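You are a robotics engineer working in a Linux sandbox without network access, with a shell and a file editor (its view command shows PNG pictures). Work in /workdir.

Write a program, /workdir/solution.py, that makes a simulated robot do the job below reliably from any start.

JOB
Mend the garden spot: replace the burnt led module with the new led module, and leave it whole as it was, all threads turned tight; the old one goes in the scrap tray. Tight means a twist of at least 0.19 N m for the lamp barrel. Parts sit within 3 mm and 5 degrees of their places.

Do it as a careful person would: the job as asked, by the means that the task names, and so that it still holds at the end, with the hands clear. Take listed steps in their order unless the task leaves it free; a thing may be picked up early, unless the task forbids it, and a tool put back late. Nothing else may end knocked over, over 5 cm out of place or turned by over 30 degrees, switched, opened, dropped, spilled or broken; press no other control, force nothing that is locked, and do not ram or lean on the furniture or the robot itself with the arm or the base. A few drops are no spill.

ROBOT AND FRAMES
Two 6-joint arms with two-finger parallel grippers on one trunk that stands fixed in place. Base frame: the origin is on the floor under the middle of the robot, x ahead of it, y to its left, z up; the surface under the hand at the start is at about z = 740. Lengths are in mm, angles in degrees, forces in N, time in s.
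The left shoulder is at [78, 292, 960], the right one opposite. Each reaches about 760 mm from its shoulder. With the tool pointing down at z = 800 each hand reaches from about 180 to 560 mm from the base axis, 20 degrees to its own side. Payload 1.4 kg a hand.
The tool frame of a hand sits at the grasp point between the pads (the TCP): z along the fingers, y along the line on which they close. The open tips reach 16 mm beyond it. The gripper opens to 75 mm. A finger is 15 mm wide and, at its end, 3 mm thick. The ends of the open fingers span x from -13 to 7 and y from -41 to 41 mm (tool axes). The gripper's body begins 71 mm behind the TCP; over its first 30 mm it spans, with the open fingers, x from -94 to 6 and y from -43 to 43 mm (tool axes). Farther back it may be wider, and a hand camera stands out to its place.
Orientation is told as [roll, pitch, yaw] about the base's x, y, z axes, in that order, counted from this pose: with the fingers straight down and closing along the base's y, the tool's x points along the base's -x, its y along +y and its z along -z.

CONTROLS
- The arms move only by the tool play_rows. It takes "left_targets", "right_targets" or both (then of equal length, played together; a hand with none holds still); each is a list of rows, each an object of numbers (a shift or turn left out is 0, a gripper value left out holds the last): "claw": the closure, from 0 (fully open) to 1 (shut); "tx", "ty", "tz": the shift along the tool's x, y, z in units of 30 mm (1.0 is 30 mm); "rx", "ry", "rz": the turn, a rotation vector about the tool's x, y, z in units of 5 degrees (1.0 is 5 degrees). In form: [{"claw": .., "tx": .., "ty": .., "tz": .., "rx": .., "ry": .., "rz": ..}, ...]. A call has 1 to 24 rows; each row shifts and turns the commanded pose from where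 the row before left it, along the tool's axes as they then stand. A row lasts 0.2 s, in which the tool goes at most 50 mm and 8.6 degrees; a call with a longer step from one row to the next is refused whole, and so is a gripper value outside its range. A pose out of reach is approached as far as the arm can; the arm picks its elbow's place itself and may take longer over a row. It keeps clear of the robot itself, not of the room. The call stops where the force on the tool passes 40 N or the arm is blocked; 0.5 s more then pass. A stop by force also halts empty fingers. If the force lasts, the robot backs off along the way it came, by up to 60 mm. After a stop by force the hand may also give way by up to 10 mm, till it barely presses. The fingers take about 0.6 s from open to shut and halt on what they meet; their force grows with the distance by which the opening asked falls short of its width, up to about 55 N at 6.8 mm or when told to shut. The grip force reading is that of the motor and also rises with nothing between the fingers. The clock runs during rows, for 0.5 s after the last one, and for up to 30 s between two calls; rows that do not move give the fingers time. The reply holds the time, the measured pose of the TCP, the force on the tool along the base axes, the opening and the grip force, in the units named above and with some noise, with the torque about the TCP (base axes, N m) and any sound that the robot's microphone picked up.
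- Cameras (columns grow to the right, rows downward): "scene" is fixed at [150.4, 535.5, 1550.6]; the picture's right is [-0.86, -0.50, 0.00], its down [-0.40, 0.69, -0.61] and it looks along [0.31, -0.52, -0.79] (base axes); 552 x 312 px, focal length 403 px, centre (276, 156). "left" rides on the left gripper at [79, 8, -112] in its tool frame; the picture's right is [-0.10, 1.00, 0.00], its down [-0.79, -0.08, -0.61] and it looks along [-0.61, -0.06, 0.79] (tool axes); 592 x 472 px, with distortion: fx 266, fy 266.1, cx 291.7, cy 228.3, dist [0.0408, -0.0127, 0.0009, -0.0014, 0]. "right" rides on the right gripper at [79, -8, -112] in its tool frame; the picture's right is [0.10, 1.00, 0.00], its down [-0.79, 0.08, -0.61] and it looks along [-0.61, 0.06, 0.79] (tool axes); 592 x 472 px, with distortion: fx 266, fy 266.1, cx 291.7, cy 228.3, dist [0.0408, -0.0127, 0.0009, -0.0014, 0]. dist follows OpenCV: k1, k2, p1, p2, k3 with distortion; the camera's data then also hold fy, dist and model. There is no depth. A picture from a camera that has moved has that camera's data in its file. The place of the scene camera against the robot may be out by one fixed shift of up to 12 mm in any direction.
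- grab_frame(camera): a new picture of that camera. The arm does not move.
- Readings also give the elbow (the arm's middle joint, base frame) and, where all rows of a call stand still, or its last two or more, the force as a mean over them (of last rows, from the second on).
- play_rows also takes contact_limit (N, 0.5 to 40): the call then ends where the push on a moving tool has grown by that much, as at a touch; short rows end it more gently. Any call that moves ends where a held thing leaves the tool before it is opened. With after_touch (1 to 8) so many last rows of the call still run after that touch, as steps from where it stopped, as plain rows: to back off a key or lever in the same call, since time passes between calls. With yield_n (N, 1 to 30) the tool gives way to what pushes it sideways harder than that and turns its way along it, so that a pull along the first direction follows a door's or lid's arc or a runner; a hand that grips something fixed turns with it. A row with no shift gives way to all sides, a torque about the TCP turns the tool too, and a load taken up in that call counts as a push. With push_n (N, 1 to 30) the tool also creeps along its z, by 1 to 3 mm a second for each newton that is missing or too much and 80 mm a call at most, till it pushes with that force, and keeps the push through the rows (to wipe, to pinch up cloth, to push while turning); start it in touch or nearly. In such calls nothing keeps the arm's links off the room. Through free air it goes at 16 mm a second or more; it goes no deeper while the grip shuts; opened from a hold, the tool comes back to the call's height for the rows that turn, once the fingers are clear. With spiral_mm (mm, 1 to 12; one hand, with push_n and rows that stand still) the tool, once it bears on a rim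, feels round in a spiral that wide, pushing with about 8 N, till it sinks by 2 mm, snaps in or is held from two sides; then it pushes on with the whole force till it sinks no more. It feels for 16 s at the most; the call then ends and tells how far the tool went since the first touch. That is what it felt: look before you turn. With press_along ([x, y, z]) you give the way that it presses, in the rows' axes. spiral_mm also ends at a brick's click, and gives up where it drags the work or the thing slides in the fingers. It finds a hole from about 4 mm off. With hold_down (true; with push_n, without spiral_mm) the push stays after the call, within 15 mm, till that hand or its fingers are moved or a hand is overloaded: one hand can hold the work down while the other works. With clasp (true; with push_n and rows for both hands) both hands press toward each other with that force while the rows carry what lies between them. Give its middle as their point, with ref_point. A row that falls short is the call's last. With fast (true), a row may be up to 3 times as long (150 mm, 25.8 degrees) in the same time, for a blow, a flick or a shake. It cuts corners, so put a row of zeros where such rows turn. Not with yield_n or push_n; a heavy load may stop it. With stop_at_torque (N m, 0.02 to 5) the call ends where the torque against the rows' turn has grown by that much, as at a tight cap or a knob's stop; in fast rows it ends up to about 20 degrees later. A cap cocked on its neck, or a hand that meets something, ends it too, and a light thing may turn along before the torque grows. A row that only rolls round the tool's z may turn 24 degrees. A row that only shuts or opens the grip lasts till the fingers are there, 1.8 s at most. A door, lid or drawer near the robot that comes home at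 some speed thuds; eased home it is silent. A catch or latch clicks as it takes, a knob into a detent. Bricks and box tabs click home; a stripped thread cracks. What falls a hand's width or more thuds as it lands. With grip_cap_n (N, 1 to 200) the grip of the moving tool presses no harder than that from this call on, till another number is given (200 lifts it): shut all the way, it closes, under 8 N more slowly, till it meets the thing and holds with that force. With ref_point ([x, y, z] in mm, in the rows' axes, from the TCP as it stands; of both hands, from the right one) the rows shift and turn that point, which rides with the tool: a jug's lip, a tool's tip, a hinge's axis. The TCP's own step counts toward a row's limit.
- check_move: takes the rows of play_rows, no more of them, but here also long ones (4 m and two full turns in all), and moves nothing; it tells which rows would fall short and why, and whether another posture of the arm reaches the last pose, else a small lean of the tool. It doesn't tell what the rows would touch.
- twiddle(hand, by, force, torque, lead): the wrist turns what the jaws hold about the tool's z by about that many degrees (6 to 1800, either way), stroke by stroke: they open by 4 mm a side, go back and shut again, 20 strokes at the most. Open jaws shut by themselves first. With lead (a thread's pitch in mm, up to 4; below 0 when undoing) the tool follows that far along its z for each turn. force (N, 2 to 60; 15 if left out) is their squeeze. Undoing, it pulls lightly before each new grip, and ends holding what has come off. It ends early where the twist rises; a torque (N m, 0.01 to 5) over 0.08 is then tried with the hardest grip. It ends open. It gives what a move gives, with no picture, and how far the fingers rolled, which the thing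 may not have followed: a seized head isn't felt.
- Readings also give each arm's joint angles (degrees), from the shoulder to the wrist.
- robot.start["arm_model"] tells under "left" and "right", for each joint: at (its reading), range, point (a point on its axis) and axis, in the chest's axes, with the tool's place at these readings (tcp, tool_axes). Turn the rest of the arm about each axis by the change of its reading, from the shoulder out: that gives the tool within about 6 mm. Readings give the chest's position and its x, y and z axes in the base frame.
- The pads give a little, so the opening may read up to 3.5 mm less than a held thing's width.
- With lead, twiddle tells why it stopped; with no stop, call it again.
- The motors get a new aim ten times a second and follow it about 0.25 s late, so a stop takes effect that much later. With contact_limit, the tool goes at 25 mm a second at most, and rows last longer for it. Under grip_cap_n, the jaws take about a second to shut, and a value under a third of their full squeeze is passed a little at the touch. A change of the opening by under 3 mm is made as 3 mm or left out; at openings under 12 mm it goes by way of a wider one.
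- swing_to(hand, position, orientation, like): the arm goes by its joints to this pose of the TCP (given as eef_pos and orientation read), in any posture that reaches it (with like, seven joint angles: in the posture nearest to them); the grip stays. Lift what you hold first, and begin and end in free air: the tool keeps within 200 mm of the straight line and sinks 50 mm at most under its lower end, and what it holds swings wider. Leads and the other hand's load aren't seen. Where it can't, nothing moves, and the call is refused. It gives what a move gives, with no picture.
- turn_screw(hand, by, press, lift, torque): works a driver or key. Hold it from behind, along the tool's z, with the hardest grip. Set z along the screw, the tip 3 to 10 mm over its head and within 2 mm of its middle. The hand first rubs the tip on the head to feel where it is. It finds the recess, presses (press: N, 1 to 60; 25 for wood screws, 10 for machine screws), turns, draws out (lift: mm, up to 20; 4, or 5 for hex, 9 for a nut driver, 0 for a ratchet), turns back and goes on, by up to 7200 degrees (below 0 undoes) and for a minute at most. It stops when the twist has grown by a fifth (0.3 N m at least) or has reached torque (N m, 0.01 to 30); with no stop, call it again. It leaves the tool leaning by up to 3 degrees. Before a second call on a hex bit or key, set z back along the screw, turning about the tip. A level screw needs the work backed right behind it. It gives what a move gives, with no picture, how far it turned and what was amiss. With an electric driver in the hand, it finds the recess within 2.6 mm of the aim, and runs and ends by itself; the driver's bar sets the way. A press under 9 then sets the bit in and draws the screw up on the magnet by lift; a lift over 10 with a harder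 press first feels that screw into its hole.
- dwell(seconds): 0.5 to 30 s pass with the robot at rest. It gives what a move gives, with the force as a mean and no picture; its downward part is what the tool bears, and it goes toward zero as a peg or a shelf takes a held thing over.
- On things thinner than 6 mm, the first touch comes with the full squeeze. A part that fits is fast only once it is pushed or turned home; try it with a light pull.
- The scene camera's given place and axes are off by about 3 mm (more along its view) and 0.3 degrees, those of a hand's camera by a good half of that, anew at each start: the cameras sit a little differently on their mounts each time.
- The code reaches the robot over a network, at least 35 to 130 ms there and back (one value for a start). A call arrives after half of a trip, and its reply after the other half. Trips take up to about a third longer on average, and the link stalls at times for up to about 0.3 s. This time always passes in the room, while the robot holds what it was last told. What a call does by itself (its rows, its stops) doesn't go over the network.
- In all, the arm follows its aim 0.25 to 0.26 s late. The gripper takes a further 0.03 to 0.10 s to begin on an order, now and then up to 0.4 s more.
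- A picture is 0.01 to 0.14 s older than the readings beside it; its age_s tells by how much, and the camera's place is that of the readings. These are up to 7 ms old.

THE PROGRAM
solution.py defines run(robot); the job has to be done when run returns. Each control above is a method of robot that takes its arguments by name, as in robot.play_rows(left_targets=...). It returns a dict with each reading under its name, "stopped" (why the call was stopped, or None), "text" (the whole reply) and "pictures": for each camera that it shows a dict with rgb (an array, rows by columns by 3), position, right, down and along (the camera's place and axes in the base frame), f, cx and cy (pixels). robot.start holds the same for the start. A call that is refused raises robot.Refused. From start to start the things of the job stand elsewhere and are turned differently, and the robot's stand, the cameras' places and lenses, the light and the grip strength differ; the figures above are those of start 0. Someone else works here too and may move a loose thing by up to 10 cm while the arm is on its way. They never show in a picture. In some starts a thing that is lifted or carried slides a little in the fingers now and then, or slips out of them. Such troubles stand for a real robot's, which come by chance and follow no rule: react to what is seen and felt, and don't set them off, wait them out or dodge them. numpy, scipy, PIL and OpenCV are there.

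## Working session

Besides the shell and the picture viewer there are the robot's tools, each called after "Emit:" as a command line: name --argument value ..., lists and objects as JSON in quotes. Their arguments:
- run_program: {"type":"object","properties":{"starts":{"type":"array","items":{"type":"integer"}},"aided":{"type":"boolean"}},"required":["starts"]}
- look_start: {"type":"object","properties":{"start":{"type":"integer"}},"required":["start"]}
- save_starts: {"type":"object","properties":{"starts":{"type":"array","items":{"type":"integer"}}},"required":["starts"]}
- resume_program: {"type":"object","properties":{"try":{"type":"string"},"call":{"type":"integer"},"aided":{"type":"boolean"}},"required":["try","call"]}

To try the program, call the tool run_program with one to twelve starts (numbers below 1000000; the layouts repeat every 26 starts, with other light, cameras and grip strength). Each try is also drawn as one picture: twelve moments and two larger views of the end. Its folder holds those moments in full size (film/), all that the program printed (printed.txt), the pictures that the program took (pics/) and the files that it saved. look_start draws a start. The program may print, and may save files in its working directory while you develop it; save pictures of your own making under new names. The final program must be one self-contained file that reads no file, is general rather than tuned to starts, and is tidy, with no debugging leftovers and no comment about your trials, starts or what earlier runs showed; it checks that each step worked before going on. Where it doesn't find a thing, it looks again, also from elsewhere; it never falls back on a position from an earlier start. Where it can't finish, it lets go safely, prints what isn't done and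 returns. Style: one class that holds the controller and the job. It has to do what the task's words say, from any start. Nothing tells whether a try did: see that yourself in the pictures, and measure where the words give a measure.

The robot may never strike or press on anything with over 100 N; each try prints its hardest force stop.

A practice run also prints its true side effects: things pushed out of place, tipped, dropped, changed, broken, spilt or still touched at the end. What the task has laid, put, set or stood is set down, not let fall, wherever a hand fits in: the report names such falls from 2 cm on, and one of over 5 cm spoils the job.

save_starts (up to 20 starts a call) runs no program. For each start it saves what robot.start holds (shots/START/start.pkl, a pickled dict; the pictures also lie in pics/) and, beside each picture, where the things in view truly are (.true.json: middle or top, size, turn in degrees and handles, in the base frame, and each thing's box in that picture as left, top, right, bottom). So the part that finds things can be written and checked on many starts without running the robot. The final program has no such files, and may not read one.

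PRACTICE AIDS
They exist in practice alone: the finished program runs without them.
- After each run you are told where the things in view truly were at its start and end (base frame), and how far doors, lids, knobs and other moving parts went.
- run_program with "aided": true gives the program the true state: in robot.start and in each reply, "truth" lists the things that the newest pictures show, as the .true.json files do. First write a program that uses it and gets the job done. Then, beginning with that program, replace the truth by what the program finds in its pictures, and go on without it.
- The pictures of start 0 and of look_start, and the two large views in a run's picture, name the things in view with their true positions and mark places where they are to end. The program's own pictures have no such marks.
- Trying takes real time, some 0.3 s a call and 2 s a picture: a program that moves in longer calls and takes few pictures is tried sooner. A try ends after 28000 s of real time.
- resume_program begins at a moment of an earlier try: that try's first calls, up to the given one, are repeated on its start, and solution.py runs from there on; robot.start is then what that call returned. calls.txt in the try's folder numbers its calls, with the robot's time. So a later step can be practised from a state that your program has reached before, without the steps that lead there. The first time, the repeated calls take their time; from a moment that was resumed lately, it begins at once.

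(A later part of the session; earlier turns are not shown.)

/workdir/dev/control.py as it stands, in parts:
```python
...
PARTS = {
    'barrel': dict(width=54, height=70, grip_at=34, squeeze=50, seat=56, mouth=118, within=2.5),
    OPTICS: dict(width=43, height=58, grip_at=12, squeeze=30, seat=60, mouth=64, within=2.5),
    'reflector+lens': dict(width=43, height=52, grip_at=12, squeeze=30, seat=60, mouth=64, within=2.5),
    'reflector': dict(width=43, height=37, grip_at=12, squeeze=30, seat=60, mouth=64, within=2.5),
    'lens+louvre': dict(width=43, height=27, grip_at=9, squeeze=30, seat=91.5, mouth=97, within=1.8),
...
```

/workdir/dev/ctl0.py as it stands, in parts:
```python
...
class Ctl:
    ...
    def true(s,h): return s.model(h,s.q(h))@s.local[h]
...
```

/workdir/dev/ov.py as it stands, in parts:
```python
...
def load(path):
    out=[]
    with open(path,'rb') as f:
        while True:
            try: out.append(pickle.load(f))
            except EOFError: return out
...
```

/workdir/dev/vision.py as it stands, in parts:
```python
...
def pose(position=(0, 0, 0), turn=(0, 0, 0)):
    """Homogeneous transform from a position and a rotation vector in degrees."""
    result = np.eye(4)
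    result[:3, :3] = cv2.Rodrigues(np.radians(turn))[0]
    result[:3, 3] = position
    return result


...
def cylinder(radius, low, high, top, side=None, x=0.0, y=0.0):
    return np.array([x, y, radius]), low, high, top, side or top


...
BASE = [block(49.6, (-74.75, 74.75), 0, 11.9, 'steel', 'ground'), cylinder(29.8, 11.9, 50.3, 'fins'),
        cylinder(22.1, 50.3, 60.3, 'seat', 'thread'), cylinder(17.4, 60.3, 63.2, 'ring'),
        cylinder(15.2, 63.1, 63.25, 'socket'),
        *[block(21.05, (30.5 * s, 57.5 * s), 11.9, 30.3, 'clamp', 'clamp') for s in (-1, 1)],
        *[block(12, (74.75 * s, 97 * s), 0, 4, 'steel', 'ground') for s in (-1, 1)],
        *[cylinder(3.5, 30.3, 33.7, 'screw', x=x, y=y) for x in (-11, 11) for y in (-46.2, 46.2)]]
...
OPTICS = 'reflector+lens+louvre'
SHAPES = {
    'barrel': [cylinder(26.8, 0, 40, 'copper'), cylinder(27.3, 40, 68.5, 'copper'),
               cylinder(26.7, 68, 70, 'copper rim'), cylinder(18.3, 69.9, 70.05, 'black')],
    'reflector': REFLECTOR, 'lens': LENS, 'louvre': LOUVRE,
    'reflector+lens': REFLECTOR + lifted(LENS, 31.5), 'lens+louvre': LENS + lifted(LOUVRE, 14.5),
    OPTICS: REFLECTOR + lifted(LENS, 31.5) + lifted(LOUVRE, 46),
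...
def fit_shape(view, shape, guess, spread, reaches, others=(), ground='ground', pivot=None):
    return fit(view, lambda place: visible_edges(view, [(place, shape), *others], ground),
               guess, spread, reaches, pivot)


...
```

```bash
cd /workdir/dev; sed -n 420,890p control.py
```

```text
                           (None, None))
        if kind is None:
            self.lose(hand, name, around)
            raise RuntimeError(f'cannot find the {name} standing upright')
        self.lost.pop(name, None)
        self.places[kind] = turned(place, heading_of(self.places.pop(name, place)), place[:3, 3])
        if kind != name:
            self.lose(hand, dict(splits(name))[kind], place[:3, 3])
            raise RuntimeError(f'the {kind} stands alone')

    def spot_tray(self, view):
        """The middle of the red scrap tray's floor, or None unless the view shows most of the tray."""
        red = plan_view(view, GRID + 16 * UP)['red'].astype(np.uint8)
        count, labels, stats, _ = cv2.connectedComponentsWithStats(red)
        areas = stats[1:, cv2.CC_STAT_AREA] * CELL ** 2
        if count < 2 or areas.max() < 10000:
            return None
        outline = cv2.convexHull(GRID[labels == areas.argmax() + 1][:, :2].astype(np.float32))
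        middle, size, _ = cv2.minAreaRect(outline)
        return np.r_[middle, TABLE + TRAY_FLOOR] if min(size) > 105 and 125 < max(size) < 185 else None

    def find_tray(self, hand, around):
        for view in self.views(hand, around, 150):
            self.tray = self.spot_tray(view)
            if self.tray is not None:
                return
        raise RuntimeError('the scrap tray was not found')

    def in_front_of(self, hand):
        return np.r_[self.chain[hand]['point'][0, :2] + [350, 0], TABLE + TRAY_FLOOR]

    # ------------------------------------------------------------ handling parts

    @staticmethod
    def opening(name):
        return min(OPEN, PARTS[name]['width'] + 22)

    @staticmethod
    def hover(name):
        """How far over its grasp the hand is clear of a part."""
        return PARTS[name]['height'] - PARTS[name]['grip_at'] + 15

    def heading_at(self, hand, name, point, lean, margin=10, room=ROOM_TO_PLAN, wishes=()):
        """A heading, if possible a wished one, with which the hand can grip and lift a part at a point."""
        part = PARTS[name]
        obstacles = rim_points(self.scene(without=name))
        if norm(point[:2] - self.lamp[:2, 3]) < 30:
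            obstacles = obstacles[norm(obstacles[:, :2] - point[:2], axis=1) > 40]
        lift = max(TABLE + part['mouth'] + CLEAR - point[2], self.hover(name))
        for heading in [*wishes, *self.bearing(hand, point) + np.array([0, 25, -25, 50, -50, 80, -80])]:
            goal = fingertips_at(point + part['grip_at'] * UP, heading, lean)
            if (clearance(goal, self.opening(name), obstacles) > margin
                    and self.reaches(hand, [goal, raised(goal, lift)], room)):
                return heading
        return None

    def lean_for(self, hand, name, *points):
        """A lean with which the hand can handle a part at each point, if possible with a well bent elbow."""
        for room, most in [(ROOM_TO_SPARE, 25), (ROOM_TO_PLAN, 40)]:
            for lean in range(0, most + 1, 5):
                if all(self.heading_at(hand, name, point, lean, room=room) is not None for point in points):
                    return lean
        raise RuntimeError(f'cannot reach the {name}')

    def over_lamp(self, place):
        return norm(place[:2, 3] - self.lamp[:2, 3]) < 6

    def grip(self, hand, name, destination):
        """Grips a part where it stands, in a way that also serves at its destination."""
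        part = PARTS[name]
        mounted = self.over_lamp(self.places[name])
        if mounted:
            self.places[name] = raised(self.lamp, part['seat'])
        point = self.places[name][:3, 3]
        self.lean = self.lean_for(hand, name, point, destination)
        goal = fingertips_at(point + part['grip_at'] * UP, self.heading_at(hand, name, point, self.lean), self.lean)
        self.set_gap(hand, self.opening(name))
        self.travel(hand, raised(goal, self.hover(name)))
        for heights in ([16, 11], [7, 3, 0], None, None):
            view = self.look(hand)
            place = self.places[name] if mounted else self.measure(view, name, [self.places[name]], (5, 1.5, 1))[1]
            if place is None:
                raise RuntimeError(f'lost sight of the {name}')
            self.places[name] = place
            aim = pose(place[:3, 3] - point) @ goal
            if heights:
                self.glide(hand, aim, heights)
            elif self.close_to(hand, aim, part['within']):
                break
            else:
                self.settle(hand, aim, 0.8 * part['within'])
        self.squeeze(hand, name, part['squeeze'])
        hold = inv(self.tool(hand)) @ self.places.pop(name)
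        hold[1, 3] = 0
        self.held[hand] = name, hold

    def held_place(self, hand):
        return self.tool(hand) @ self.held[hand][1]

    def check_hold(self, hand):
        """Makes sure that the part is still in the fingers."""
        name, _ = self.held[hand]
        if not self.grips(hand, name):
            self.lose(hand, name, self.held_place(hand)[:3, 3])
            del self.held[hand]
            self.set_gap(hand, self.opening(name))
            raise RuntimeError(f'the {name} slipped out of the fingers')

    def see_held(self, hand):
        """Measures anew how the held part sits in the fingers and checks that it is whole; gives the view."""
        view = self.look(hand)
        self.check_hold(hand)
        name, hold = self.held[hand]
        tool = self.tool(hand)
        slides = np.arange(0, PARTS[name]['height'] - PARTS[name]['grip_at'], 7)
        fallen = {upper: lower for lower, upper in splits(name)}
        for tilts, doubt in [([0], (3, 2, 1.5)), ([0, -8, 8, -16, 16], (3, 3, 3))]:
            guesses = [raised(tool @ pose(turn=[0, tilt, 0]) @ hold, -slide) for slide in slides for tilt in tilts]
            kind, place = self.measure(view, name, guesses, doubt, pieces=fallen)
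            if kind:
                self.held[hand] = kind, inv(tool) @ place
                break
        if kind in fallen:
            self.lose(hand, fallen[kind], place[:3, 3])
            raise RuntimeError(f'the {fallen[kind]} slipped out of the fingers')
        return view

    def carrying(self, hand, point, heading):
        """The tool pose, at a heading, that holds the part upright with its foot at a point."""
        place = self.held_place(hand)
        foot = place[:3, 3]
        tool = displaced(self.tool(hand), np.r_[0, 0, 0, np.degrees(np.cross(place[:3, 2], UP))], foot)
        return pose(point - foot) @ turned(tool, heading - heading_of(tool), foot)

    def lift(self, hand):
        """Draws the held part straight up until it is higher than its place on the lamp."""
        name, _ = self.held[hand]
        place, start = self.held_place(hand), self.tool(hand)
        rise = TABLE + PARTS[name]['mouth'] + CLEAR - place[2, 3]
        self.move(hand, raised(start, 14), raised(start, 14), step=3)
        self.check_hold(hand)
        if name == 'barrel' and self.over_lamp(place) and self.tool(hand)[2, 3] < start[2, 3] + 4:
            self.move(hand, start)
            self.release(hand)
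            self.screwed = 240
            raise RuntimeError('the barrel is still on its thread')
        self.glide(hand, start, np.linspace(14, rise, int((rise - 14) / 25) + 2)[1:])
        self.see_held(hand)

    def fetch(self, hand, name, destination):
        """Finds a part, grips it and lifts it."""
        if not self.over_lamp(self.places[name]):
            self.locate(hand, name, self.places[name][:3, 3])
        elif name == 'barrel' and self.screwed:
            self.unscrew(hand)
        self.grip(hand, name, destination)
        self.lift(hand)

    def release(self, hand):
        """Opens the fingers and draws them up, clear of the part."""
        name, _ = self.held[hand]
        self.places[name] = self.held_place(hand)
        del self.held[hand]
        start = self.tool(hand)
        self.set_gap(hand, self.opening(name))
        self.move(hand, raised(start, self.hover(name) + 10), step=10)

    def parking_spot(self, hand, name):
        """A free place on the table near the lamp at which the hand can put a part down."""
        room = cv2.distanceTransform(self.free.astype(np.uint8), cv2.DIST_L2, 5) * CELL
        spots = GRID[::3, ::3][room[::3, ::3] > PARTS[name]['width'] / 2 + 22]
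        for other, place in self.places.items():
            if other != name:
                spots = spots[norm(spots[:, :2] - place[:2, 3], axis=1) > 110]
        for spot in spots[np.argsort(norm(spots - self.on_lamp(0) - [-40, 40, 0], axis=1))]:
            if self.heading_at(hand, name, spot, self.lean, margin=22) is not None:
                return spot
        raise RuntimeError(f'there is no room to put the {name}')

    def bring(self, hand, point, height, wishes=()):
        """Holds the part upright at a height over a point; gives the hand's heading."""
        name, _ = self.held[hand]
        heading = self.heading_at(hand, name, point, self.lean, wishes=wishes)
        if heading is None:
            raise RuntimeError(f'cannot bring the {name} there')
        self.travel(hand, self.carrying(hand, point + height * UP, heading))
        return heading

    def sink(self, hand, point, heading, beyond):
        """Lowers the held part's foot to a point, pressing lightly at most; tells whether it got there."""
        for extra in beyond:
            self.move(hand, self.carrying(hand, point - extra * UP, heading), step=3, contact_limit=8)
            self.see_held(hand)
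            if self.held_place(hand)[2, 3] < point[2] + 2.2:
                return True
        return False

    def surrounded_by(self, view, colour, point, radius):
        """Whether the ground that the view shows round a point has a colour."""
        disc = np.vstack([contour(cylinder(r, 0, 0, None), 1e3 * np.ones(3), 4)[:, :3] for r in (radius / 2, radius)])
        rays = point + disc - view['camera'][:3, 3]
        shown = cast(view, self.scene(), rays, 'ground')[0] > 1
        return shown.sum() < 10 or plan_view(view, (point + disc)[None])[colour][0, shown].mean() > 0.7

    def set_down(self, hand, point, colour):
        """Stands the held part at a point; tells whether the ground there had the expected colour."""
        name, _ = self.held[hand]
        heading = self.bring(hand, point, 36)
        if not self.surrounded_by(self.see_held(hand), colour, point, PARTS[name]['width'] / 2 + 12):
            return False
        fingertips = apply(inv(self.held[hand][1]), FINGERTIP * UP)[2]
        point = point + max(0, 6 - fingertips) * UP
        self.glide(hand, self.carrying(hand, point, heading), [20, 10])
        self.sink(hand, point, heading, [5])
        self.release(hand)
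        return True

    def park(self, hand):
        name, _ = self.held[hand]
        for _ in range(4):
            spot = self.parking_spot(hand, name)
            if self.set_down(hand, spot, 'green'):
                return
            self.free[norm(GRID - spot, axis=2) < 20] = False
        raise RuntimeError(f'there is no room to put the {name}')

    def line_up(self, hand, point, heading):
        """Comes down from clear of a point to just over it; tells whether the held part is centred there."""
        self.move(hand, self.carrying(hand, point + 20 * UP, heading), step=6)
        self.glide(hand, self.carrying(hand, point, heading), [15, 12])
        self.see_held(hand)
        self.glide(hand, self.carrying(hand, point, heading), [9, 6.5, 4])
        return norm(self.held_place(hand)[:2, 3] - point[:2]) < 1.1

    def feel_in(self, hand):
        """Presses the held part down and feels round for the way in."""
        down = (self.command[hand][:3, :3].T @ -UP).round(4).tolist()
        self.play(hand, [self.command[hand]] * 2, push_n=8, spiral_mm=4, press_along=down)
        self.play(hand, [self.command[hand]] * 5, yield_n=1)

    def enter(self, hand):
        """Lowers the held part just past the rim that takes it, starting anew where it lands on the rim."""
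        name, _ = self.held[hand]
        part = PARTS[name]
        mouth = self.on_lamp(part['mouth'])
        if part['seat'] != PARTS['new led']['seat']:
            below = self.seated[-1]
            mouth = apply(self.places[below], (part['mouth'] - PARTS[below]['seat']) * UP)
        as_before = heading_of(self.tool(hand)) + heading_of(self.lamp) - heading_of(self.held_place(hand))
        heading = self.bring(hand, self.on_lamp(part['seat']), part['mouth'] - part['seat'] + CLEAR,
                             [as_before] if name == OPTICS else [])
        self.see_held(hand)
        for _ in range(5):
            for _ in range(3):
                if self.line_up(hand, mouth, heading):
                    break
            if self.sink(hand, mouth - 4 * UP, heading, [3, 5]):
                return heading
        raise RuntimeError(f'cannot get the {name} into place')

    def lower_barrel(self, hand):
        """Slips the held barrel over the optics and down onto its thread."""
        seat = self.on_lamp(PARTS['barrel']['seat'])
        heading = self.enter(hand)
        self.glide(hand, self.carrying(hand, seat, heading), [40, 25])
        self.see_held(hand)
        self.glide(hand, self.carrying(hand, seat, heading), [16, 9])
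        if not self.sink(hand, seat, heading, [3, 6]):
            self.feel_in(hand)

    def confirm_seat(self, hand, name, height):
        """Makes sure by a new look that the part is centred and upright on the lamp at a height."""
        seated = raised(self.lamp, height)
        _, place = self.measure(self.look(hand), name, [seated, self.places[name]], (3, 3, 4))
        if place is not None:
            self.places[name] = place
            miss = place[:3, 3] - seated[:3, 3]
            if norm(miss[:2]) < 2.4 and abs(miss[2]) < 2.2 and place[2, 2] > np.cos(np.radians(4)):
                return
        raise RuntimeError(f'cannot see the {name} seated')

    # ------------------------------------------------------------ the thread

    def stroke_range(self, hand):
        """A grip on the mounted barrel from which the hand can swing both ways, and how far."""
        centre = self.on_lamp(THREAD_END + PARTS['barrel']['grip_at'])
        for lean in range(0, 41, 5):
            middle = fingertips_at(centre, self.bearing(hand, centre), lean)
            for half in (80, 60, 45):
                if self.reaches(hand, [turned(middle, angle, centre) for angle in (0, -half, 0, half)]):
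                    return middle, half
        raise RuntimeError('the barrel is out of reach')

    def swing(self, hand, middle, angle, **options):
        """Turns the hand about the lamp's axis to an angle from the middle of its strokes."""
        now = difference(self.aim[hand], middle)[5]
        angles = np.linspace(now, angle, int(abs(angle - now) / 6.8) + 2)[1:]
        return self.follow(hand, [turned(middle, a, self.on_lamp(0)) for a in angles], **options)

    def regrip_barrel(self, hand, middle, angle):
        """Takes the barrel anew at an angle, as high as it stands on its thread; gives the new middle."""
        middle = raised(middle, max(0, THREAD_TURN - self.screwed) * PITCH / 360)
        self.set_gap(hand, OPEN)
        self.swing(hand, middle, angle)
        self.settle(hand, turned(middle, angle, self.on_lamp(0)), 1.5, 3)
        self.squeeze(hand, 'barrel', TWIST_SQUEEZE)
        return middle

    def approach_barrel(self, hand, middle):
        self.set_gap(hand, OPEN)
        self.travel(hand, raised(middle, self.hover('barrel') + 4))
        self.look(hand)
        self.glide(hand, middle, [15, 2])
        self.look(hand)

    def leave_barrel(self, hand, middle):
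        self.set_gap(hand, OPEN)
        self.swing(hand, middle, 0)
        self.move(hand, raised(middle, self.hover('barrel') + 10), step=10)

    def unscrew(self, hand):
        """Turns the barrel back, stroke by stroke, until it is off its thread."""
        middle, half = self.stroke_range(hand)
        self.approach_barrel(hand, middle)
        strokes = int(np.ceil((self.screwed + 60) / (2 * half)))
        stroke = (self.screwed + 60) / strokes
        for _ in range(strokes):
            self.swing(hand, self.regrip_barrel(hand, middle, -stroke / 2), stroke / 2)
            self.screwed = max(0, self.screwed - stroke)
        self.leave_barrel(hand, middle)

    def twist_home(self, hand, middle):
        """Turns the barrel on in small steps; tells whether the twist rose to that of a tight one."""
        middle = self.regrip_barrel(hand, middle, 25)
        for angle in range(23, -25, -2):
            self.follow(hand, [turned(middle, angle, self.on_lamp(0))] * 2)
            if self.reading[hand + '_torque'][2] > TIGHT:
                return True
        return False

    def screw_on(self, hand):
        """Runs the barrel down its thread and tightens it."""
        middle, half = self.stroke_range(hand)
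        self.approach_barrel(hand, middle)
        tight = False
        for _ in range((THREAD_TURN + 700) // (2 * half)):
            stopped = not self.swing(hand, self.regrip_barrel(hand, middle, half), -half, stop_at_torque=0.25)
            self.screwed = min(THREAD_TURN, self.screwed + half - difference(self.tool(hand), middle)[5])
            tight = stopped and self.twist_home(hand, middle)
            if tight:
                break
        self.leave_barrel(hand, middle)
        if not tight:
            raise RuntimeError('the barrel does not get tight')

    # ------------------------------------------------------------ the steps

    def survey(self):
        for hand in REST:
            self.rest(hand)
        self.find_lamp('right')
        self.calibrate_arm('right')
        self.find_tray('right', self.in_front_of('right'))
        self.rest('right')
        self.find_lamp('left')
        self.calibrate_arm('left')
        self.locate('left', 'new led', self.in_front_of('left'))

    def optics(self):
        """The stacks that the optics are in, from the lowest up."""
        return sorted((name for name in self.places if name in OPTICS), key=OPTICS.index)

    def take_off(self, *names):
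        for name in names:
            if self.over_lamp(self.places[name]):
                self.fetch('left', name, self.on_lamp(PARTS[name]['seat']))
                self.park('left')
                self.locate('left', name, self.places[name][:3, 3])

    def scrap_burnt_led(self):
        self.rest('left')
        self.fetch('right', 'burnt led', self.tray)
        for _ in range(3):
            self.find_tray('right', self.tray)
            if self.set_down('right', self.tray, 'red'):
                break
        else:
            raise RuntimeError('the scrap tray is not where it was seen')
        self.find_tray('right', self.tray)
        self.locate('right', 'burnt led', self.places['burnt led'][:3, 3])
        if norm(self.places['burnt led'][:2, 3] - self.tray[:2]) > 45:
            raise RuntimeError('the burnt led is not in the scrap tray')
        self.rest('right')

    def put_in(self, *names):
        for name in names:
            if name not in self.seated:
                self.fetch('left', name, self.on_lamp(PARTS[name]['seat']))
                self.enter('left')
                self.release('left')
                self.confirm_seat('left', name, PARTS[name]['seat'])
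                self.seated.append(name)

    def close_lamp(self):
        self.fetch('left', 'barrel', self.on_lamp(PARTS['barrel']['seat']))
        self.lower_barrel('left')
        self.release('left')
        self.confirm_seat('left', 'barrel', PARTS['barrel']['seat'])
        self.screw_on('left')
        self.confirm_seat('left', 'barrel', THREAD_END)

    def start_over(self):
        """Puts aside what the hands hold and takes them up, clear of the work."""
        for hand in REST:
            if hand in self.held:
                if self.over_lamp(self.held_place(hand)):
                    self.lift(hand)
                self.park(hand)
            start = self.tool(hand)
            self.move(hand, raised(start, max(0, TABLE + 160 - start[2, 3])))

    def find_lost(self):
        for name, (hand, around) in list(self.lost.items()):
            self.locate(hand, name, around)

    def attempt(self, *actions):
        """Does some actions in turn; tells whether all their checks held."""
        try:
            for action in actions:
                action()
        except (RuntimeError, self.robot.Refused) as trouble:
            print(f'Trouble: {trouble}.')
            return False
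        return True

    def withdraw(self):
        """Lets go of anything still held where it first finds support, and takes both hands away."""
        for hand in REST:
            if hand in self.held:
                tool = self.tool(hand)
                self.move(hand, raised(tool, TABLE + 4 - apply(tool, FINGERTIP * UP)[2]), step=5, contact_limit=8)
                self.release(hand)
            self.rest(hand)

    def mend(self):
        """Does the steps in order, beginning one anew if a check of it fails."""
        steps = [('find the lamp, the scrap tray and the new led', self.survey),
                 ('take the barrel off', lambda: self.take_off('barrel')),
                 ('take the optics off', lambda: self.take_off(*self.optics())),
                 ('lay the burnt led in the scrap tray', self.scrap_burnt_led),
                 ('put the new led in', lambda: self.put_in('new led')),
                 ('put the optics back', lambda: self.put_in(*self.optics())),
                 ('screw the barrel on tight', self.close_lamp)]
        for number, (_, step) in enumerate(steps):
            if not (self.attempt(step) or any(self.attempt(self.start_over, self.find_lost, step) for _ in range(6))):
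                print('Not done: ' + '; '.join(words for words, _ in steps[number:]) + '.')
                self.attempt(self.start_over)
                break
        else:
            print('The lamp is mended.')
        self.attempt(self.withdraw)


def run(robot):
    LampMender(robot).mend()
```

```bash
cd /workdir/dev; cat mk.sh final.sh; echo ----; cat full.py; echo ----; cat fullinj.py; echo ---; cat x12.py; ls
```

```text
#!/bin/bash
cd /workdir/dev; cat vision.py control.py harness.py $1 > ../solution.py; python -m pyflakes ../solution.py 2>/dev/null | grep -v redefinition; python -c "import ast;ast.parse(open('../solution.py').read())"
#!/bin/bash
cd /workdir/dev; cat vision.py control.py > ../solution.py; python lint.py; awk 'length>120{print FILENAME": "FNR" too long"}' ../solution.py; wc -l ../solution.py
----
def run(robot):
    import traceback
    out=sys.stdout; sys.stdout=open('trace.txt','w')
    robot=Log(robot); m=LampMender(robot); end='?'
    try: m.mend(); end='ENDED'
    except Exception as e: traceback.print_exc(file=sys.stdout); end='FAILED %s'%e
    sys.stdout.close(); sys.stdout=out
    T=open('trace.txt').read().split('\n')
    c=lambda a,b='': sum(a in l and l.endswith(b) for l in T)
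    print(end,robot.n,'| feel',c('FEEL'),'lineup-',c('line_up','False'),'sink-',c('sink','False'),'ground-',c('surrounded','False'),'none',c('measure','') and c(' None '),[l for l in T if l.startswith(('Trouble','Not done','The lamp'))])
----
# tests of the recovery: the fingers are eased open for a moment during a lift
INJECT={'optics':[(14,15),None,(14,14)],'burnt led':[(14,8)],'new led':[(14,8)],'barrel':[None,(14,18)]}
_glide2=LampMender.glide
def glide(self,hand,goal,heights,*a,**k):
    if hand in self.held and sys._getframe(1).f_code.co_name=='lift':
        name=self.held[hand][0]; todo=INJECT[name].pop(0) if INJECT[name] else None
        if todo:
            print('INJECT',name,todo)
            self.set_gap(hand,PARTS[name]['width']+4)
            self.move(hand,raised(goal,sum(todo)))
            self.play(hand,[self.command[hand]]*2,1.0,grip_cap_n=PARTS[name]['squeeze'])
            heights=[h for h in heights if h>sum(todo)] or [sum(todo)+4]
    return _glide2(self,hand,goal,heights,*a,**k)
LampMender.glide=glide
def run(robot):
    import traceback
    out=sys.stdout; sys.stdout=open('trace.txt','w')
    robot=Log(robot); m=LampMender(robot); end='?'
    try: m.mend(); end='ENDED'
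    except Exception as e: traceback.print_exc(file=sys.stdout); end='FAILED %s'%e
    sys.stdout.close(); sys.stdout=out
    T=open('trace.txt').read().split('\n')
    c=lambda a,b='': sum(a in l and l.endswith(b) for l in T)
    print(end,robot.n,'| feel',c('FEEL'),'lineup-',c('line_up','False'),'sink-',c('sink','False'),'ground-',c('surrounded','False'),'none',c('measure','') and c(' None '),[l for l in T if l.startswith(('Trouble','Not done','The lamp'))])
---
# take the optics apart on purpose and put them back piece by piece
def run(robot):
    import traceback
    out=sys.stdout; sys.stdout=open('trace.txt','w')
    robot=Log(robot); m=LampMender(robot); h='left'
    k=int(abs(robot.start['left_eef_pos'][0]*10))%2
    parts=[['reflector','lens','louvre'],['reflector','lens+louvre'],['reflector+lens','louvre']][k]
    def step(f):
        return m.attempt(f) or any(m.attempt(m.start_over,m.find_lost,f) for _ in range(2))
    try:
        m.survey(); m.take_off('barrel'); del m.places[OPTICS]
        for p in parts: m.places[p]=raised(m.lamp,PARTS[p]['seat'])
        for p in ('lens','lens+louvre'): PARTS[p]['grip_at']=11.5
        ok=step(lambda:m.take_off(*m.optics()[::-1])); print('off',ok,file=out)
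        m.seated=['burnt led']
        for p in ('lens','lens+louvre'): PARTS[p]['grip_at']=9
        if ok: ok=step(lambda:m.put_in(*m.optics()))
        print('on',ok,file=out)
        m.attempt(m.withdraw)
    except Exception as e: traceback.print_exc(file=out)
    sys.stdout.close(); sys.stdout=out
    T=open('trace.txt').read().split('\n')
    c=lambda a,b='': sum(a in l and l.endswith(b) for l in T)
    print(parts,robot.n,'lineup-',c('line_up','False'),'sink-',c('sink','False'),'none',c('-> None None'),[l for l in T if l.startswith(('Trouble','Not done','The lamp'))])
__pycache__
a1.py
a2.py
a3.py
a4.py
a5.py
a6.py
b1.py
b2.py
b3.py
b4.py
b5.py
b6.py
control.py
control_v1.py
control_v2.py
control_v3.py
control_v4.py
control_v5.py
ctl0.py
d1.py
dims.py
e1.py
e2.py
e3.py
e4.py
e5.py
e6.py
e7.py
e8.py
f1.py
f2.py
f3.py
final.sh
final_v1.py
fit7.pkl
full.py
fullinj.py
g1.py
g2.py
g3.py
g4.py
g5.py
h1.py
h2.py
h3.py
h4.py
h5.py
h6.py
harness.py
inj.py
ld.py
lib0.py
libc.py
libv.py
lint.py
mk.sh
ov.py
plot.py
t1.py
vis0.py
vision.py
vision_v4.py
vision_v5.py
x1.py
x10.py
x11.py
x12.py
x2.py
x3.py
x4.py
x5.py
x6.py
x7.py
x8.py
x9.py
z1.py
```

```bash
cd /workdir/dev; cat harness.py; echo -----; cat h2.py; echo -----; cat h4.py; echo -----; cat h5.py; echo -----; cat h6.py; echo ----; cat ov.py; ls /tmp/*.pkl; ls ../runs | tail -30; nproc
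```

```text
# ================= dev harness
import pickle, time, sys
np.set_printoptions(precision=2, suppress=True, linewidth=220)
class Log:
    def __init__(s, robot):
        s.r=robot; s.start=robot.start; s.Refused=robot.Refused; s.f=open('log.pkl','wb'); s.n=0; s.truth={}; s.tline=''
        pickle.dump(('start',{},robot.start),s.f); s.eat(robot.start)
    def eat(s,r):
        for t in r.get('truth') or []:
            if 'centre' in t: s.truth[t['name']]=t
    def __getattr__(s,name):
        def call(**kw):
            r=getattr(s.r,name)(**kw); s.n+=1
            pickle.dump((name,kw,r),s.f); s.f.flush()
            old=dict(s.truth); s.eat(r)
            ch=[t for k,t in s.truth.items() if k in old and (old[k]['centre']!=t['centre'] or old[k]['tilt']!=t['tilt'])]
            if ch: print('      truth',' '.join('%s%s t%d y%d|'%(t['name'].split()[-1 if 'burnt' not in t['name'] and 'tray' not in t['name'] else 0],[int(v) for v in t['centre']],t['tilt'],t['yaw']) for t in ch))
            if name!='grab_frame':
                x=[l for l in r['text'].split('\n') if l and not l.startswith(('left_','right_','left joints','right joints','chest','clock','truth','stopped in','stops so far'))]
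                if x or r['stopped']: print('      #%d'%s.n,name,x,(r['stopped'] or '')[:90])
            return r
        return call
    def note(s,**kw):
        pickle.dump(('note',kw,{}),s.f); s.f.flush()
def brief(v):
    if isinstance(v,np.ndarray) and v.shape==(4,4): return '%s/%.1f'%(v[:3,3].round(1),np.degrees(np.arccos(min(1,abs(v[2,2])))))
    if isinstance(v,dict): return '{}'
    if isinstance(v,(tuple,list)): return '('+','.join(map(brief,v))+')'
    if isinstance(v,float): return '%.2f'%v
    return str(v)
def trace(name,before=False):
    f=getattr(LampMender,name,None)
    if f is None: return
    def g(self,*a,**k):
        if before: print('> %s %s t=%.0f #%d'%(name,brief(a),self.reading['clock'],self.robot.n))
        r=f(self,*a,**k)
        if not before or r is not None: print('   %s %s -> %s'%(name,brief(a),brief(r)))
        return r
    setattr(LampMender,name,g)
_fit_shape=fit_shape; LASTFIT=[None]; FITS=[]
def fit_shape(view,shape,guess,*a,**k):
    r=_fit_shape(view,shape,guess,*a,**k); FITS.append(r); LASTFIT[0]=(r[1],round(r[2],2),difference(r[0],guess)); return r
_look=LampMender.look
def look(self,hand,*a,**k):
    t0=self.tool(hand); v=_look(self,hand,*a,**k); t=self.tool(hand)
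    print('   look #%d %s %s %s %s at %s surprise %s F %s gap %.1f'%(self.robot.n,hand,LASTFIT[0][0],LASTFIT[0][1],'' if v['located'] else 'NOT LOCATED',brief(pose(-self.lamp[:3,3])@t),difference(t,t0).round(1),self.reading[hand+'_contact_force'],self.gap(hand)))
    self.robot.note(kind='look',hand=hand,camera=v['camera'],tool=t,gap=self.gap(hand),lamp=self.lamp,places=dict(self.places),lost=dict(self.lost),held=dict(self.held),located=v['located'],angles=self.angles(hand),truth=dict(self.robot.truth)); return v
LampMender.look=look
_measure=LampMender.measure
def measure(self,view,name,guess,*a,**k):
    del FITS[:]; r=_measure(self,view,name,guess,*a,**k); b=max(FITS,key=lambda f:f[1]*f[2]**2)
    n=len(guess); print('   measure',name,'->',r[0],None if r[0] is None else brief(pose(-self.lamp[:3,3])@r[1]),b[1],round(b[2],2),difference(b[0],guess[0]).round(1),[(f[1],round(f[2],2)) for f in (max(FITS[i:i+n],key=lambda f:f[1]*f[2]**2) for i in range(0,len(FITS),n))] if len(FITS)>n else ''); return r
LampMender.measure=measure
_settle=LampMender.settle
def settle(self,hand,goal,*a,**k):
    n=self.robot.n; _settle(self,hand,goal,*a,**k); print('   settle',self.robot.n-n,difference(self.tool(hand),goal).round(1))
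LampMender.settle=settle
_glide=LampMender.glide
def glide(self,hand,goal,heights,*a,**k):
    r=_glide(self,hand,goal,heights,*a,**k); print('   glide',np.round(heights),difference(self.tool(hand),raised(goal,heights[-1])).round(1)); return r
LampMender.glide=glide
_swing=LampMender.swing
def swing(self,hand,middle,angle,**k):
    r=_swing(self,hand,middle,angle,**k)
    if self.gap(hand)<60: report(self,hand,'swung %.0f'%angle)
    return r
LampMender.swing=swing
_feel=LampMender.feel_in
def feel_in(self,hand):
    report(self,hand,'FEEL'); _feel(self,hand); report(self,hand,'felt')
LampMender.feel_in=feel_in
_th=LampMender.twist_home
def twist_home(self,hand,*a):
    n=self.robot.n; r=_th(self,hand,*a); report(self,hand,'twist_home %s %d'%(r,self.robot.n-n)); return r
LampMender.twist_home=twist_home
for n in ('grip','lift','set_down','locate','release','find_lamp','calibrate_arm','unscrew','screw_on','enter','lower_barrel','take_off','scrap_burnt_led','put_in','close_lamp','find_tray','start_over','withdraw'): trace(n,True)
for n in ('parking_spot','lean_for','calibrate_mount','spot_tray','stroke_range','line_up','sink','surrounded_by'): trace(n)
def checkpoint(name):
    f=getattr(LampMender,name)
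    def g(self,*a,**k):
        save(self,'c%d.pkl'%self.robot.n); return f(self,*a,**k)
    setattr(LampMender,name,g)
for n in ('take_off','scrap_burnt_led','put_in','close_lamp','screw_on'): checkpoint(n)
def save(m,name): pickle.dump({k:v for k,v in m.__dict__.items() if k not in('robot','reading')},open(name,'wb')); print('SAVED',name,'at',m.robot.n)
def restore(robot,name):
    m=LampMender.__new__(LampMender); m.__dict__.update(pickle.load(open(name,'rb'))); m.robot=robot; m.reading=robot.start; return m
def report(m,h,tag=''):
    r=m.reading; print('   ',tag,'t=%.0f'%r['clock'],brief(pose(-m.lamp[:3,3])@m.tool(h)),'yaw %.1f'%np.degrees(np.arctan2(-m.tool(h)[0,1],m.tool(h)[1,1])),'F',r[h+'_contact_force'],'T',r[h+'_torque'],r[h+'_finger_gap'],r[h+'_grasp_force'])
-----
# dataset of views that show optics stacks, with the poses the program had for them
from ov import *
import glob,os
from multiprocessing import Pool
def one(run):
    out=[]
    K=looks(run); ns=sorted(K)
    for n in ns:
        k=K[n]; T=k['truth']
        if k['hand']!='left': continue
        allp={(OPTICS if a=='optics' else a):p for a,p in k['all'].items()}
        held=[(OPTICS if nm=='optics' else nm) for nm,_ in k['held'].values()]
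        for a,p in allp.items():
            if a not in OPTICS: continue
            if norm(p[:3,3]-k['tool'][:3,3])>230: continue
            if 'barrel' in allp and norm(allp['barrel'][:2,3]-p[:2,3])<30: continue
            if held and a not in held: continue
            if not held and norm(p[:2,3]-k['tool'][:2,3])>60: continue
            v=dict(k['view'],rgb=k['view']['rgb'].astype(np.uint8))
            out.append(dict(run=run,n=n,name=a,place=p,all=allp,lamp=k['lamp'],view=v,held=a in held,tool=k['tool'],truth={x:T[x]['centre'] for x in T if x.split()[-1] in('reflector','lens','louvre')}))
    return out
if __name__=='__main__':
    runs=[os.path.basename(r) for p in sys.argv[2:] for r in sorted(glob.glob('/workdir/runs/%s'%p))]
    with Pool(6) as P: D=sum(P.map(one,[r+'/' if 0 else r for r in runs]),[])
    pickle.dump(D,open(sys.argv[1],'wb'))
    import collections; print(collections.Counter((d['name'],d['held']) for d in D))
-----
from ov import *
D=pickle.load(open('/tmp/pieces.pkl','rb')); W=pickle.load(open('/tmp/whole.pkl','rb'))[::8]
def ev(ds,shape):
    out=[]
    for d in ds:
        v=dict(d['view'],rgb=d['view']['rgb'].astype(np.float32))
        others=[(d['lamp'],BASE)]+[(p,SHAPES[a]) for a,p in d['all'].items() if a!=d['name']]
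        p,c,s=fit_shape(v,shape,d['place'],[3,3,2,1.5,1.5,.01],(10,5,3),others)
        out.append((c,s,*difference(p,d['place'])[:3]))
    o=np.array(out); return 'n%d count %.0f share mean %.2f min %s dz %.1f'%(len(o),o[:,0].mean(),o[:,1].mean(),np.sort(o[:,1])[:4].round(2),o[:,4].mean())
V=[d for d in D if d['name']=='louvre' and d['run']!='039_start311x']
for cols in ([(22,23,22)],[(22,23,22),(52,52,50)],[(52,52,50)],[(25,25,24),(45,45,43),(58,58,55)]):
    COLOURS['louvre']=cols
    L=[cylinder(21.45,0,12,'louvre')]
    print(cols,'\n table',ev([d for d in V if not d['held'] and d['place'][2,3]<760],L),'\n lamp',ev([d for d in V if not d['held'] and d['place'][2,3]>760],L),'\n held',ev([d for d in V if d['held']],L),'\n whole',ev(W,REFLECTOR+lifted(LENS,31.5)+lifted(L,46)))
RL=[d for d in D if d['name']=='reflector+lens' and 'louvre' not in [a for a,p in d['all'].items() if norm(p[:2,3]-d['place'][:2,3])<20]][::2]
for r,h in ((17,20),(17.5,20),(18,20),(17.5,19),(18,19),(17.5,21),(0,0)):
    print(r,h,ev(RL,REFLECTOR+lifted([cylinder(21.45,5.5,14.5,'lens')]+([cylinder(r,0,h,'lens')] if r else []),31.5)))
-----
# which kind wins when the program believes the whole stack is there
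from ov import *
import collections
def kinds(d,name):
    v=dict(d['view'],rgb=d['view']['rgb'].astype(np.float32))
    base=d['place']@pose((PARTS[name]['seat']-PARTS[d['name']]['seat'])*UP)
    others=[(d['lamp'],BASE)]+[(p,SHAPES[a]) for a,p in d['all'].items() if a!=d['name']]
    if d['held']:
        pieces=[u for _,u in splits(name)]; gs=[raised(base,-s) for s in (np.arange(0,46,7) if d['name']==name else np.arange(-10,36,7))]; sp=[3,3,2,1.5,1.5,.01]
    else:
        pieces=[l for l,_ in splits(name)]; gs=[pose(base[:3,3]+[2,-2,0])]; sp=[10,10,2,1,1,.01]
    return {k:max((fit_shape(v,SHAPES[k],g@pose((PARTS[k]['seat']-PARTS[name]['seat'])*UP),sp,(10,5,3),others)[1:] for g in gs),key=lambda f:f[0]*f[1]**2) for k in [name]+pieces}
if __name__=='__main__':
  R=collections.defaultdict(list)
  for f in sys.argv[2:]:
    for d in pickle.load(open(f,'rb'))[::int(sys.argv[1])]:
        if d['held'] and not OPTICS.endswith(d['name']): name=d['name'] if '+' in d['name'] else ('reflector+lens' if d['name']=='lens' else None)
        elif not d['held'] and not OPTICS.startswith(d['name']): name='lens+louvre' if d['name']!='louvre' else None
        else: name=OPTICS
        if not name: continue
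        if not d['held'] and any(a in OPTICS and a!=d['name'] and norm(p[:2,3]-d['place'][:2,3])<20 for a,p in d['all'].items()): continue
        r=kinds(d,name); sc={k:c*s*s for k,(c,s) in r.items()}
        R[(d['name'],d['held'],name)].append((sc[d['name']]/max(1e-3,max(v for k,v in sc.items() if k!=d['name'])),d['run'],d['n'],[(c,round(s,2)) for c,s in r.values()]))
  for k,v in R.items():
    v.sort(); print(k,len(v),'median %.2f'%v[len(v)//2][0])
    for x in v[:6]: print('    %.2f'%x[0],*x[1:])
-----
from h5 import *
R=collections.defaultdict(list)
for d in pickle.load(open('/tmp/pieces.pkl','rb')):
    if any(a in OPTICS and a!=d['name'] and norm(p[:2,3]-d['place'][:2,3])<20 for a,p in d['all'].items()) and not d['held']: continue
    names={(True,'louvre'):['lens+louvre',OPTICS],(True,'lens'):['reflector+lens'],(True,'reflector+lens'):['reflector+lens'],(False,'reflector'):['reflector+lens',OPTICS],(False,'reflector+lens'):[OPTICS],(False,'lens'):['lens+louvre']}.get((d['held'],d['name']),[])
    for name in names:
        r=kinds(d,name)
        for pw in (1,2):
            sc={k:c*s**pw for k,(c,s) in r.items()}
            R[(d['name'],d['held'],name,pw)].append((sc[d['name']]/max(1e-3,max(v for k,v in sc.items() if k!=d['name'])),d['run'],d['n'],[(c,round(s,2)) for c,s in r.values()]))
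for k,v in sorted(R.items()):
    v.sort(); print(k,len(v),'median %.2f'%v[len(v)//2][0],' '.join('%.2f'%x[0] for x in v[:8]),v[0][1:])
----
"""ov.py run idx... : overlay predicted edges on looks (by call number)"""
import sys,pickle
src=open('/workdir/dev/vision.py').read()+open('/workdir/dev/control.py').read(); exec(src)
np.set_printoptions(precision=2,suppress=True,linewidth=200)
def load(path):
    out=[]
    with open(path,'rb') as f:
        while True:
            try: out.append(pickle.load(f))
            except EOFError: return out
def looks(run):
    import glob
    L=load(sorted(glob.glob('/workdir/runs/%s*/log.pkl'%run),key=len)[0]); n=0; out={}; last=None; rd=L[0][2]
    for name,kw,r in L[1:]:
        if name!='note':
            n+=1
            if name=='grab_frame': last=r
            else: rd=r
        elif kw['kind']=='look':
            p=last['pictures'][kw['hand']]; v=dict(p,rgb=p['rgb'].astype(np.float32),camera=kw['camera'],hulls=[E@inv(kw['tool']) for E in hand_hulls(kw['gap'])])
            places=dict(kw['places'],**{nm:kw['tool']@hold for h,(nm,hold) in kw['held'].items() if h==kw['hand']})
            out[n]=dict(kw,view=v,all=places,reading=rd,pic=p)
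    return out
def draw(view,items,s=2,crop=None):
    im=cv2.resize((255*(view['rgb'][...,::-1]/255.)**.75).astype(np.uint8),None,fx=s,fy=s,interpolation=cv2.INTER_CUBIC)
    for X,c in items:
        for u,v in project(view,X): cv2.circle(im,(int((u+.5)*s),int((v+.5)*s)),1 if s>1 else 0,c,-1)
    im=np.ascontiguousarray(im[::-1,::-1])
    return np.ascontiguousarray(im[crop[1]*s:crop[3]*s,crop[0]*s:crop[2]*s]) if crop else im
def overlay(k,s=2,crop=None):
    sc=[(k['lamp'],BASE)]+[(p,SHAPES[n]) for n,p in k['all'].items()]; it=[]
    for i in range(len(sc)):
        X=visible_edges(k['view'],[sc[i]]+sc[:i]+sc[i+1:],'ground')[0]
        if len(X): it.append((apply(sc[i][0],X),(255,255,0) if i==0 else (255,0,255)))
    return draw(k['view'],it,s,crop)
if __name__=='__main__':
    import argparse
    a=argparse.ArgumentParser(); a.add_argument('run'); a.add_argument('n',type=int,nargs='+'); a.add_argument('-s',type=int,default=1); a.add_argument('-c',type=int,default=2); a.add_argument('--crop',type=int,nargs=4); a=a.parse_args()
    K=looks(a.run); ims=[]
    for n in a.n:
        im=overlay(K[n],a.s,a.crop); cv2.putText(im,str(n),(5,15),0,.5,(0,255,255)); ims.append(im); print(n,'age',K[n]['pic'].get('age_s'))
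    while len(ims)%a.c and len(ims)>a.c: ims.append(0*ims[0])
    cv2.imwrite('/workdir/pics/z.png',np.vstack([np.hstack(ims[i:i+a.c]) for i in range(0,len(ims),a.c)]))
/tmp/pieces.pkl
/tmp/whole.pkl
037_start19
037_start2000
037_start2004
037_start202
038_start101
038_start107
038_start19
038_start2004
038_start202
038_start300
038_start301
038_start302
038_start303
038_start304
038_start305
038_start306
039_start310
039_start311
039_start312
039_start313
039_start314
039_start315
040_start311
040_start315
040_start316
040_start317
040_start318
040_start319
040_start320
040_start321
2
```

```bash
cd /workdir/dev; cat > h7.py <<'E'
from ov import *
import collections
D=pickle.load(open('/tmp/pieces.pkl','rb'))
def top_only(d):
    return not any(a in OPTICS and a!=d['name'] and norm(p[:2,3]-d['place'][:2,3])<20 and p[2,3]>d['place'][2,3] for a,p in d['all'].items())
def level(d): return d['lamp'][2,3]+(PARTS[d['name']]['seat'] if norm(d['place'][:2,3]-d['lamp'][:2,3])<6 else 0)
def ev(ds,shape,doubt=(3,3,4)):
    out=[]
    for d in ds:
        v=dict(d['view'],rgb=d['view']['rgb'].astype(np.float32))
        others=[(d['lamp'],BASE)]+[(p,SHAPES[a]) for a,p in d['all'].items() if a!=d['name']]
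        g=pose([*d['place'][:2,3],level(d)])
        p,c,s=fit_shape(v,shape,g,np.r_[np.repeat(doubt,[2,1,2]),.01],(10,5,3),others)
        out.append((c,s,p[2,3]-g[2,3],np.degrees(np.arccos(min(1,p[2,2]))),norm(p[:2,3]-d['lamp'][:2,3])))
    o=np.array(out)
    if not len(o): return '-'
    return 'n%d count %.0f share %.2f dz med %.1f [%.1f %.1f] tilt med %.1f max %.1f xy %.1f'%(len(o),np.median(o[:,0]),np.median(o[:,1]),np.median(o[:,2]),*np.percentile(o[:,2],[10,90]),np.median(o[:,3]),np.percentile(o[:,3],90),np.median(o[:,4]))
def sel(name,lamp): return [d for d in D if d['name']==name and not d['held'] and top_only(d) and (norm(d['place'][:2,3]-d['lamp'][:2,3])<6)==lamp]
if __name__=='__main__':
  for name in ('reflector','reflector+lens','lens','lens+louvre','louvre'):
    for lamp in (True,False): print(name,'lamp' if lamp else 'table',ev(sel(name,lamp),SHAPES[name]))
  for h in (37,38,39,40):
    for r in (21.45,):
        print(h,r,'\n  ',ev(sel('reflector',True),[cylinder(r,0,h,'reflector')]),'\n  ',ev(sel('reflector',False),[cylinder(r,0,h,'reflector')]))
  d=sel('reflector',True)[0]; print(d['truth'],d['run'],d['n'])
  d=sel('reflector+lens',True)[0]; print(d['truth'],d['run'],d['n'])
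E
time python h7.py; python - <<'E'
import json,glob
t=json.load(open(sorted(glob.glob('/workdir/shots/*/pics/*scene*.true.json'))[0]))
for x in (t if isinstance(t,list) else t.get('things',t)): print(x)
E
```

```text
reflector lamp n21 count 70 share 1.00 dz med 1.8 [1.7 2.1] tilt med 0.3 max 1.0 xy 0.8
reflector table n20 count 87 share 0.98 dz med 1.2 [0.8 2.1] tilt med 0.3 max 0.5 xy 132.8
reflector+lens lamp n16 count 106 share 0.98 dz med 1.1 [0.7 1.6] tilt med 0.8 max 1.2 xy 0.8
reflector+lens table n20 count 112 share 0.99 dz med -0.1 [-0.7 0.3] tilt med 0.8 max 1.2 xy 117.7
lens lamp n16 count 62 share 0.97 dz med 1.0 [0.8 1.3] tilt med 1.0 max 1.5 xy 0.9
lens table n21 count 66 share 0.96 dz med -0.8 [-1.0 -0.1] tilt med 0.8 max 1.9 xy 131.6
lens+louvre lamp -
lens+louvre table -
louvre lamp n33 count 68 share 1.00 dz med 0.3 [-0.2 0.6] tilt med 0.4 max 0.7 xy 1.3
louvre table n49 count 51 share 1.00 dz med -0.3 [-0.8 0.5] tilt med 0.4 max 0.8 xy 145.9
37 21.45 
   n21 count 70 share 1.00 dz med 1.8 [1.7 2.1] tilt med 0.3 max 1.0 xy 0.8 
   n20 count 87 share 0.98 dz med 1.2 [0.8 2.1] tilt med 0.3 max 0.5 xy 132.8
38 21.45 
   n21 count 63 share 1.00 dz med 0.8 [0.7 1.2] tilt med 0.5 max 1.3 xy 0.7 
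   n20 count 86 share 0.99 dz med 0.3 [-0.1 1.1] tilt med 0.8 max 1.2 xy 132.9
39 21.45 
   n21 count 63 share 1.00 dz med -0.0 [-0.2 0.3] tilt med 0.5 max 1.2 xy 0.6 
   n20 count 86 share 0.99 dz med -0.4 [-1.1 0.3] tilt med 1.6 max 2.1 xy 133.0
40 21.45 
   n21 count 63 share 1.00 dz med -1.0 [-1.1 -0.6] tilt med 0.4 max 1.7 xy 0.6 
   n20 count 84 share 0.99 dz med -1.2 [-1.9 -0.1] tilt med 2.3 max 3.3 xy 133.1
{'daylight lens': [307.0, -63.0, 750.0], 'honeycomb louvre': [399.0, 132.0, 746.0], 'beam reflector': [411.0, -8.0, 819.0]} 040_start311 185
{'honeycomb louvre': [395.0, 189.0, 746.0], 'daylight lens': [412.0, 43.0, 842.0], 'beam reflector': [411.0, 43.0, 819.0]} 039_start310 166
{'name': 'led module', 'centre': [516.0, 367.0, 751.0], 'size': [28.0, 28.0, 14.0], 'yaw': -92.0, 'tilt': 0, 'foot_top_z': [744.0, 758.0], 'box': [158, 257, 173, 272]}
{'name': 'honeycomb louvre', 'centre': [510.0, 93.0, 852.0], 'size': [43.0, 43.0, 12.0], 'yaw': -90.0, 'tilt': 0, 'foot_top_z': [846.0, 858.0], 'box': [229, 137, 246, 149]}
{'name': 'lamp barrel', 'centre': [510.0, 93.0, 827.0], 'size': [54.0, 54.0, 70.0], 'yaw': -90.0, 'tilt': 0, 'foot_top_z': [792.0, 862.0], 'box': [225, 133, 251, 171]}
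{'name': 'scrap tray', 'top': [457.0, -204.0, 744.0], 'size': [134.0, 114.0], 'yaw': -96.0}
{'name': 'scrap tray', 'centre': [457.0, -204.0, 754.0], 'size': [140.0, 120.0, 28.0], 'yaw': -96.0, 'tilt': 0, 'foot_top_z': [740.0, 768.0], 'box': [316, 95, 340, 121]}
{'name': 'spares tray', 'centre': [516.0, 367.0, 747.0], 'size': [120.0, 110.0, 14.0], 'yaw': -92.0, 'tilt': 0, 'foot_top_z': [740.0, 754.0], 'box': [128, 231, 203, 302]}
real	0m8.914s
user	0m8.823s
sys	0m0.235s
```

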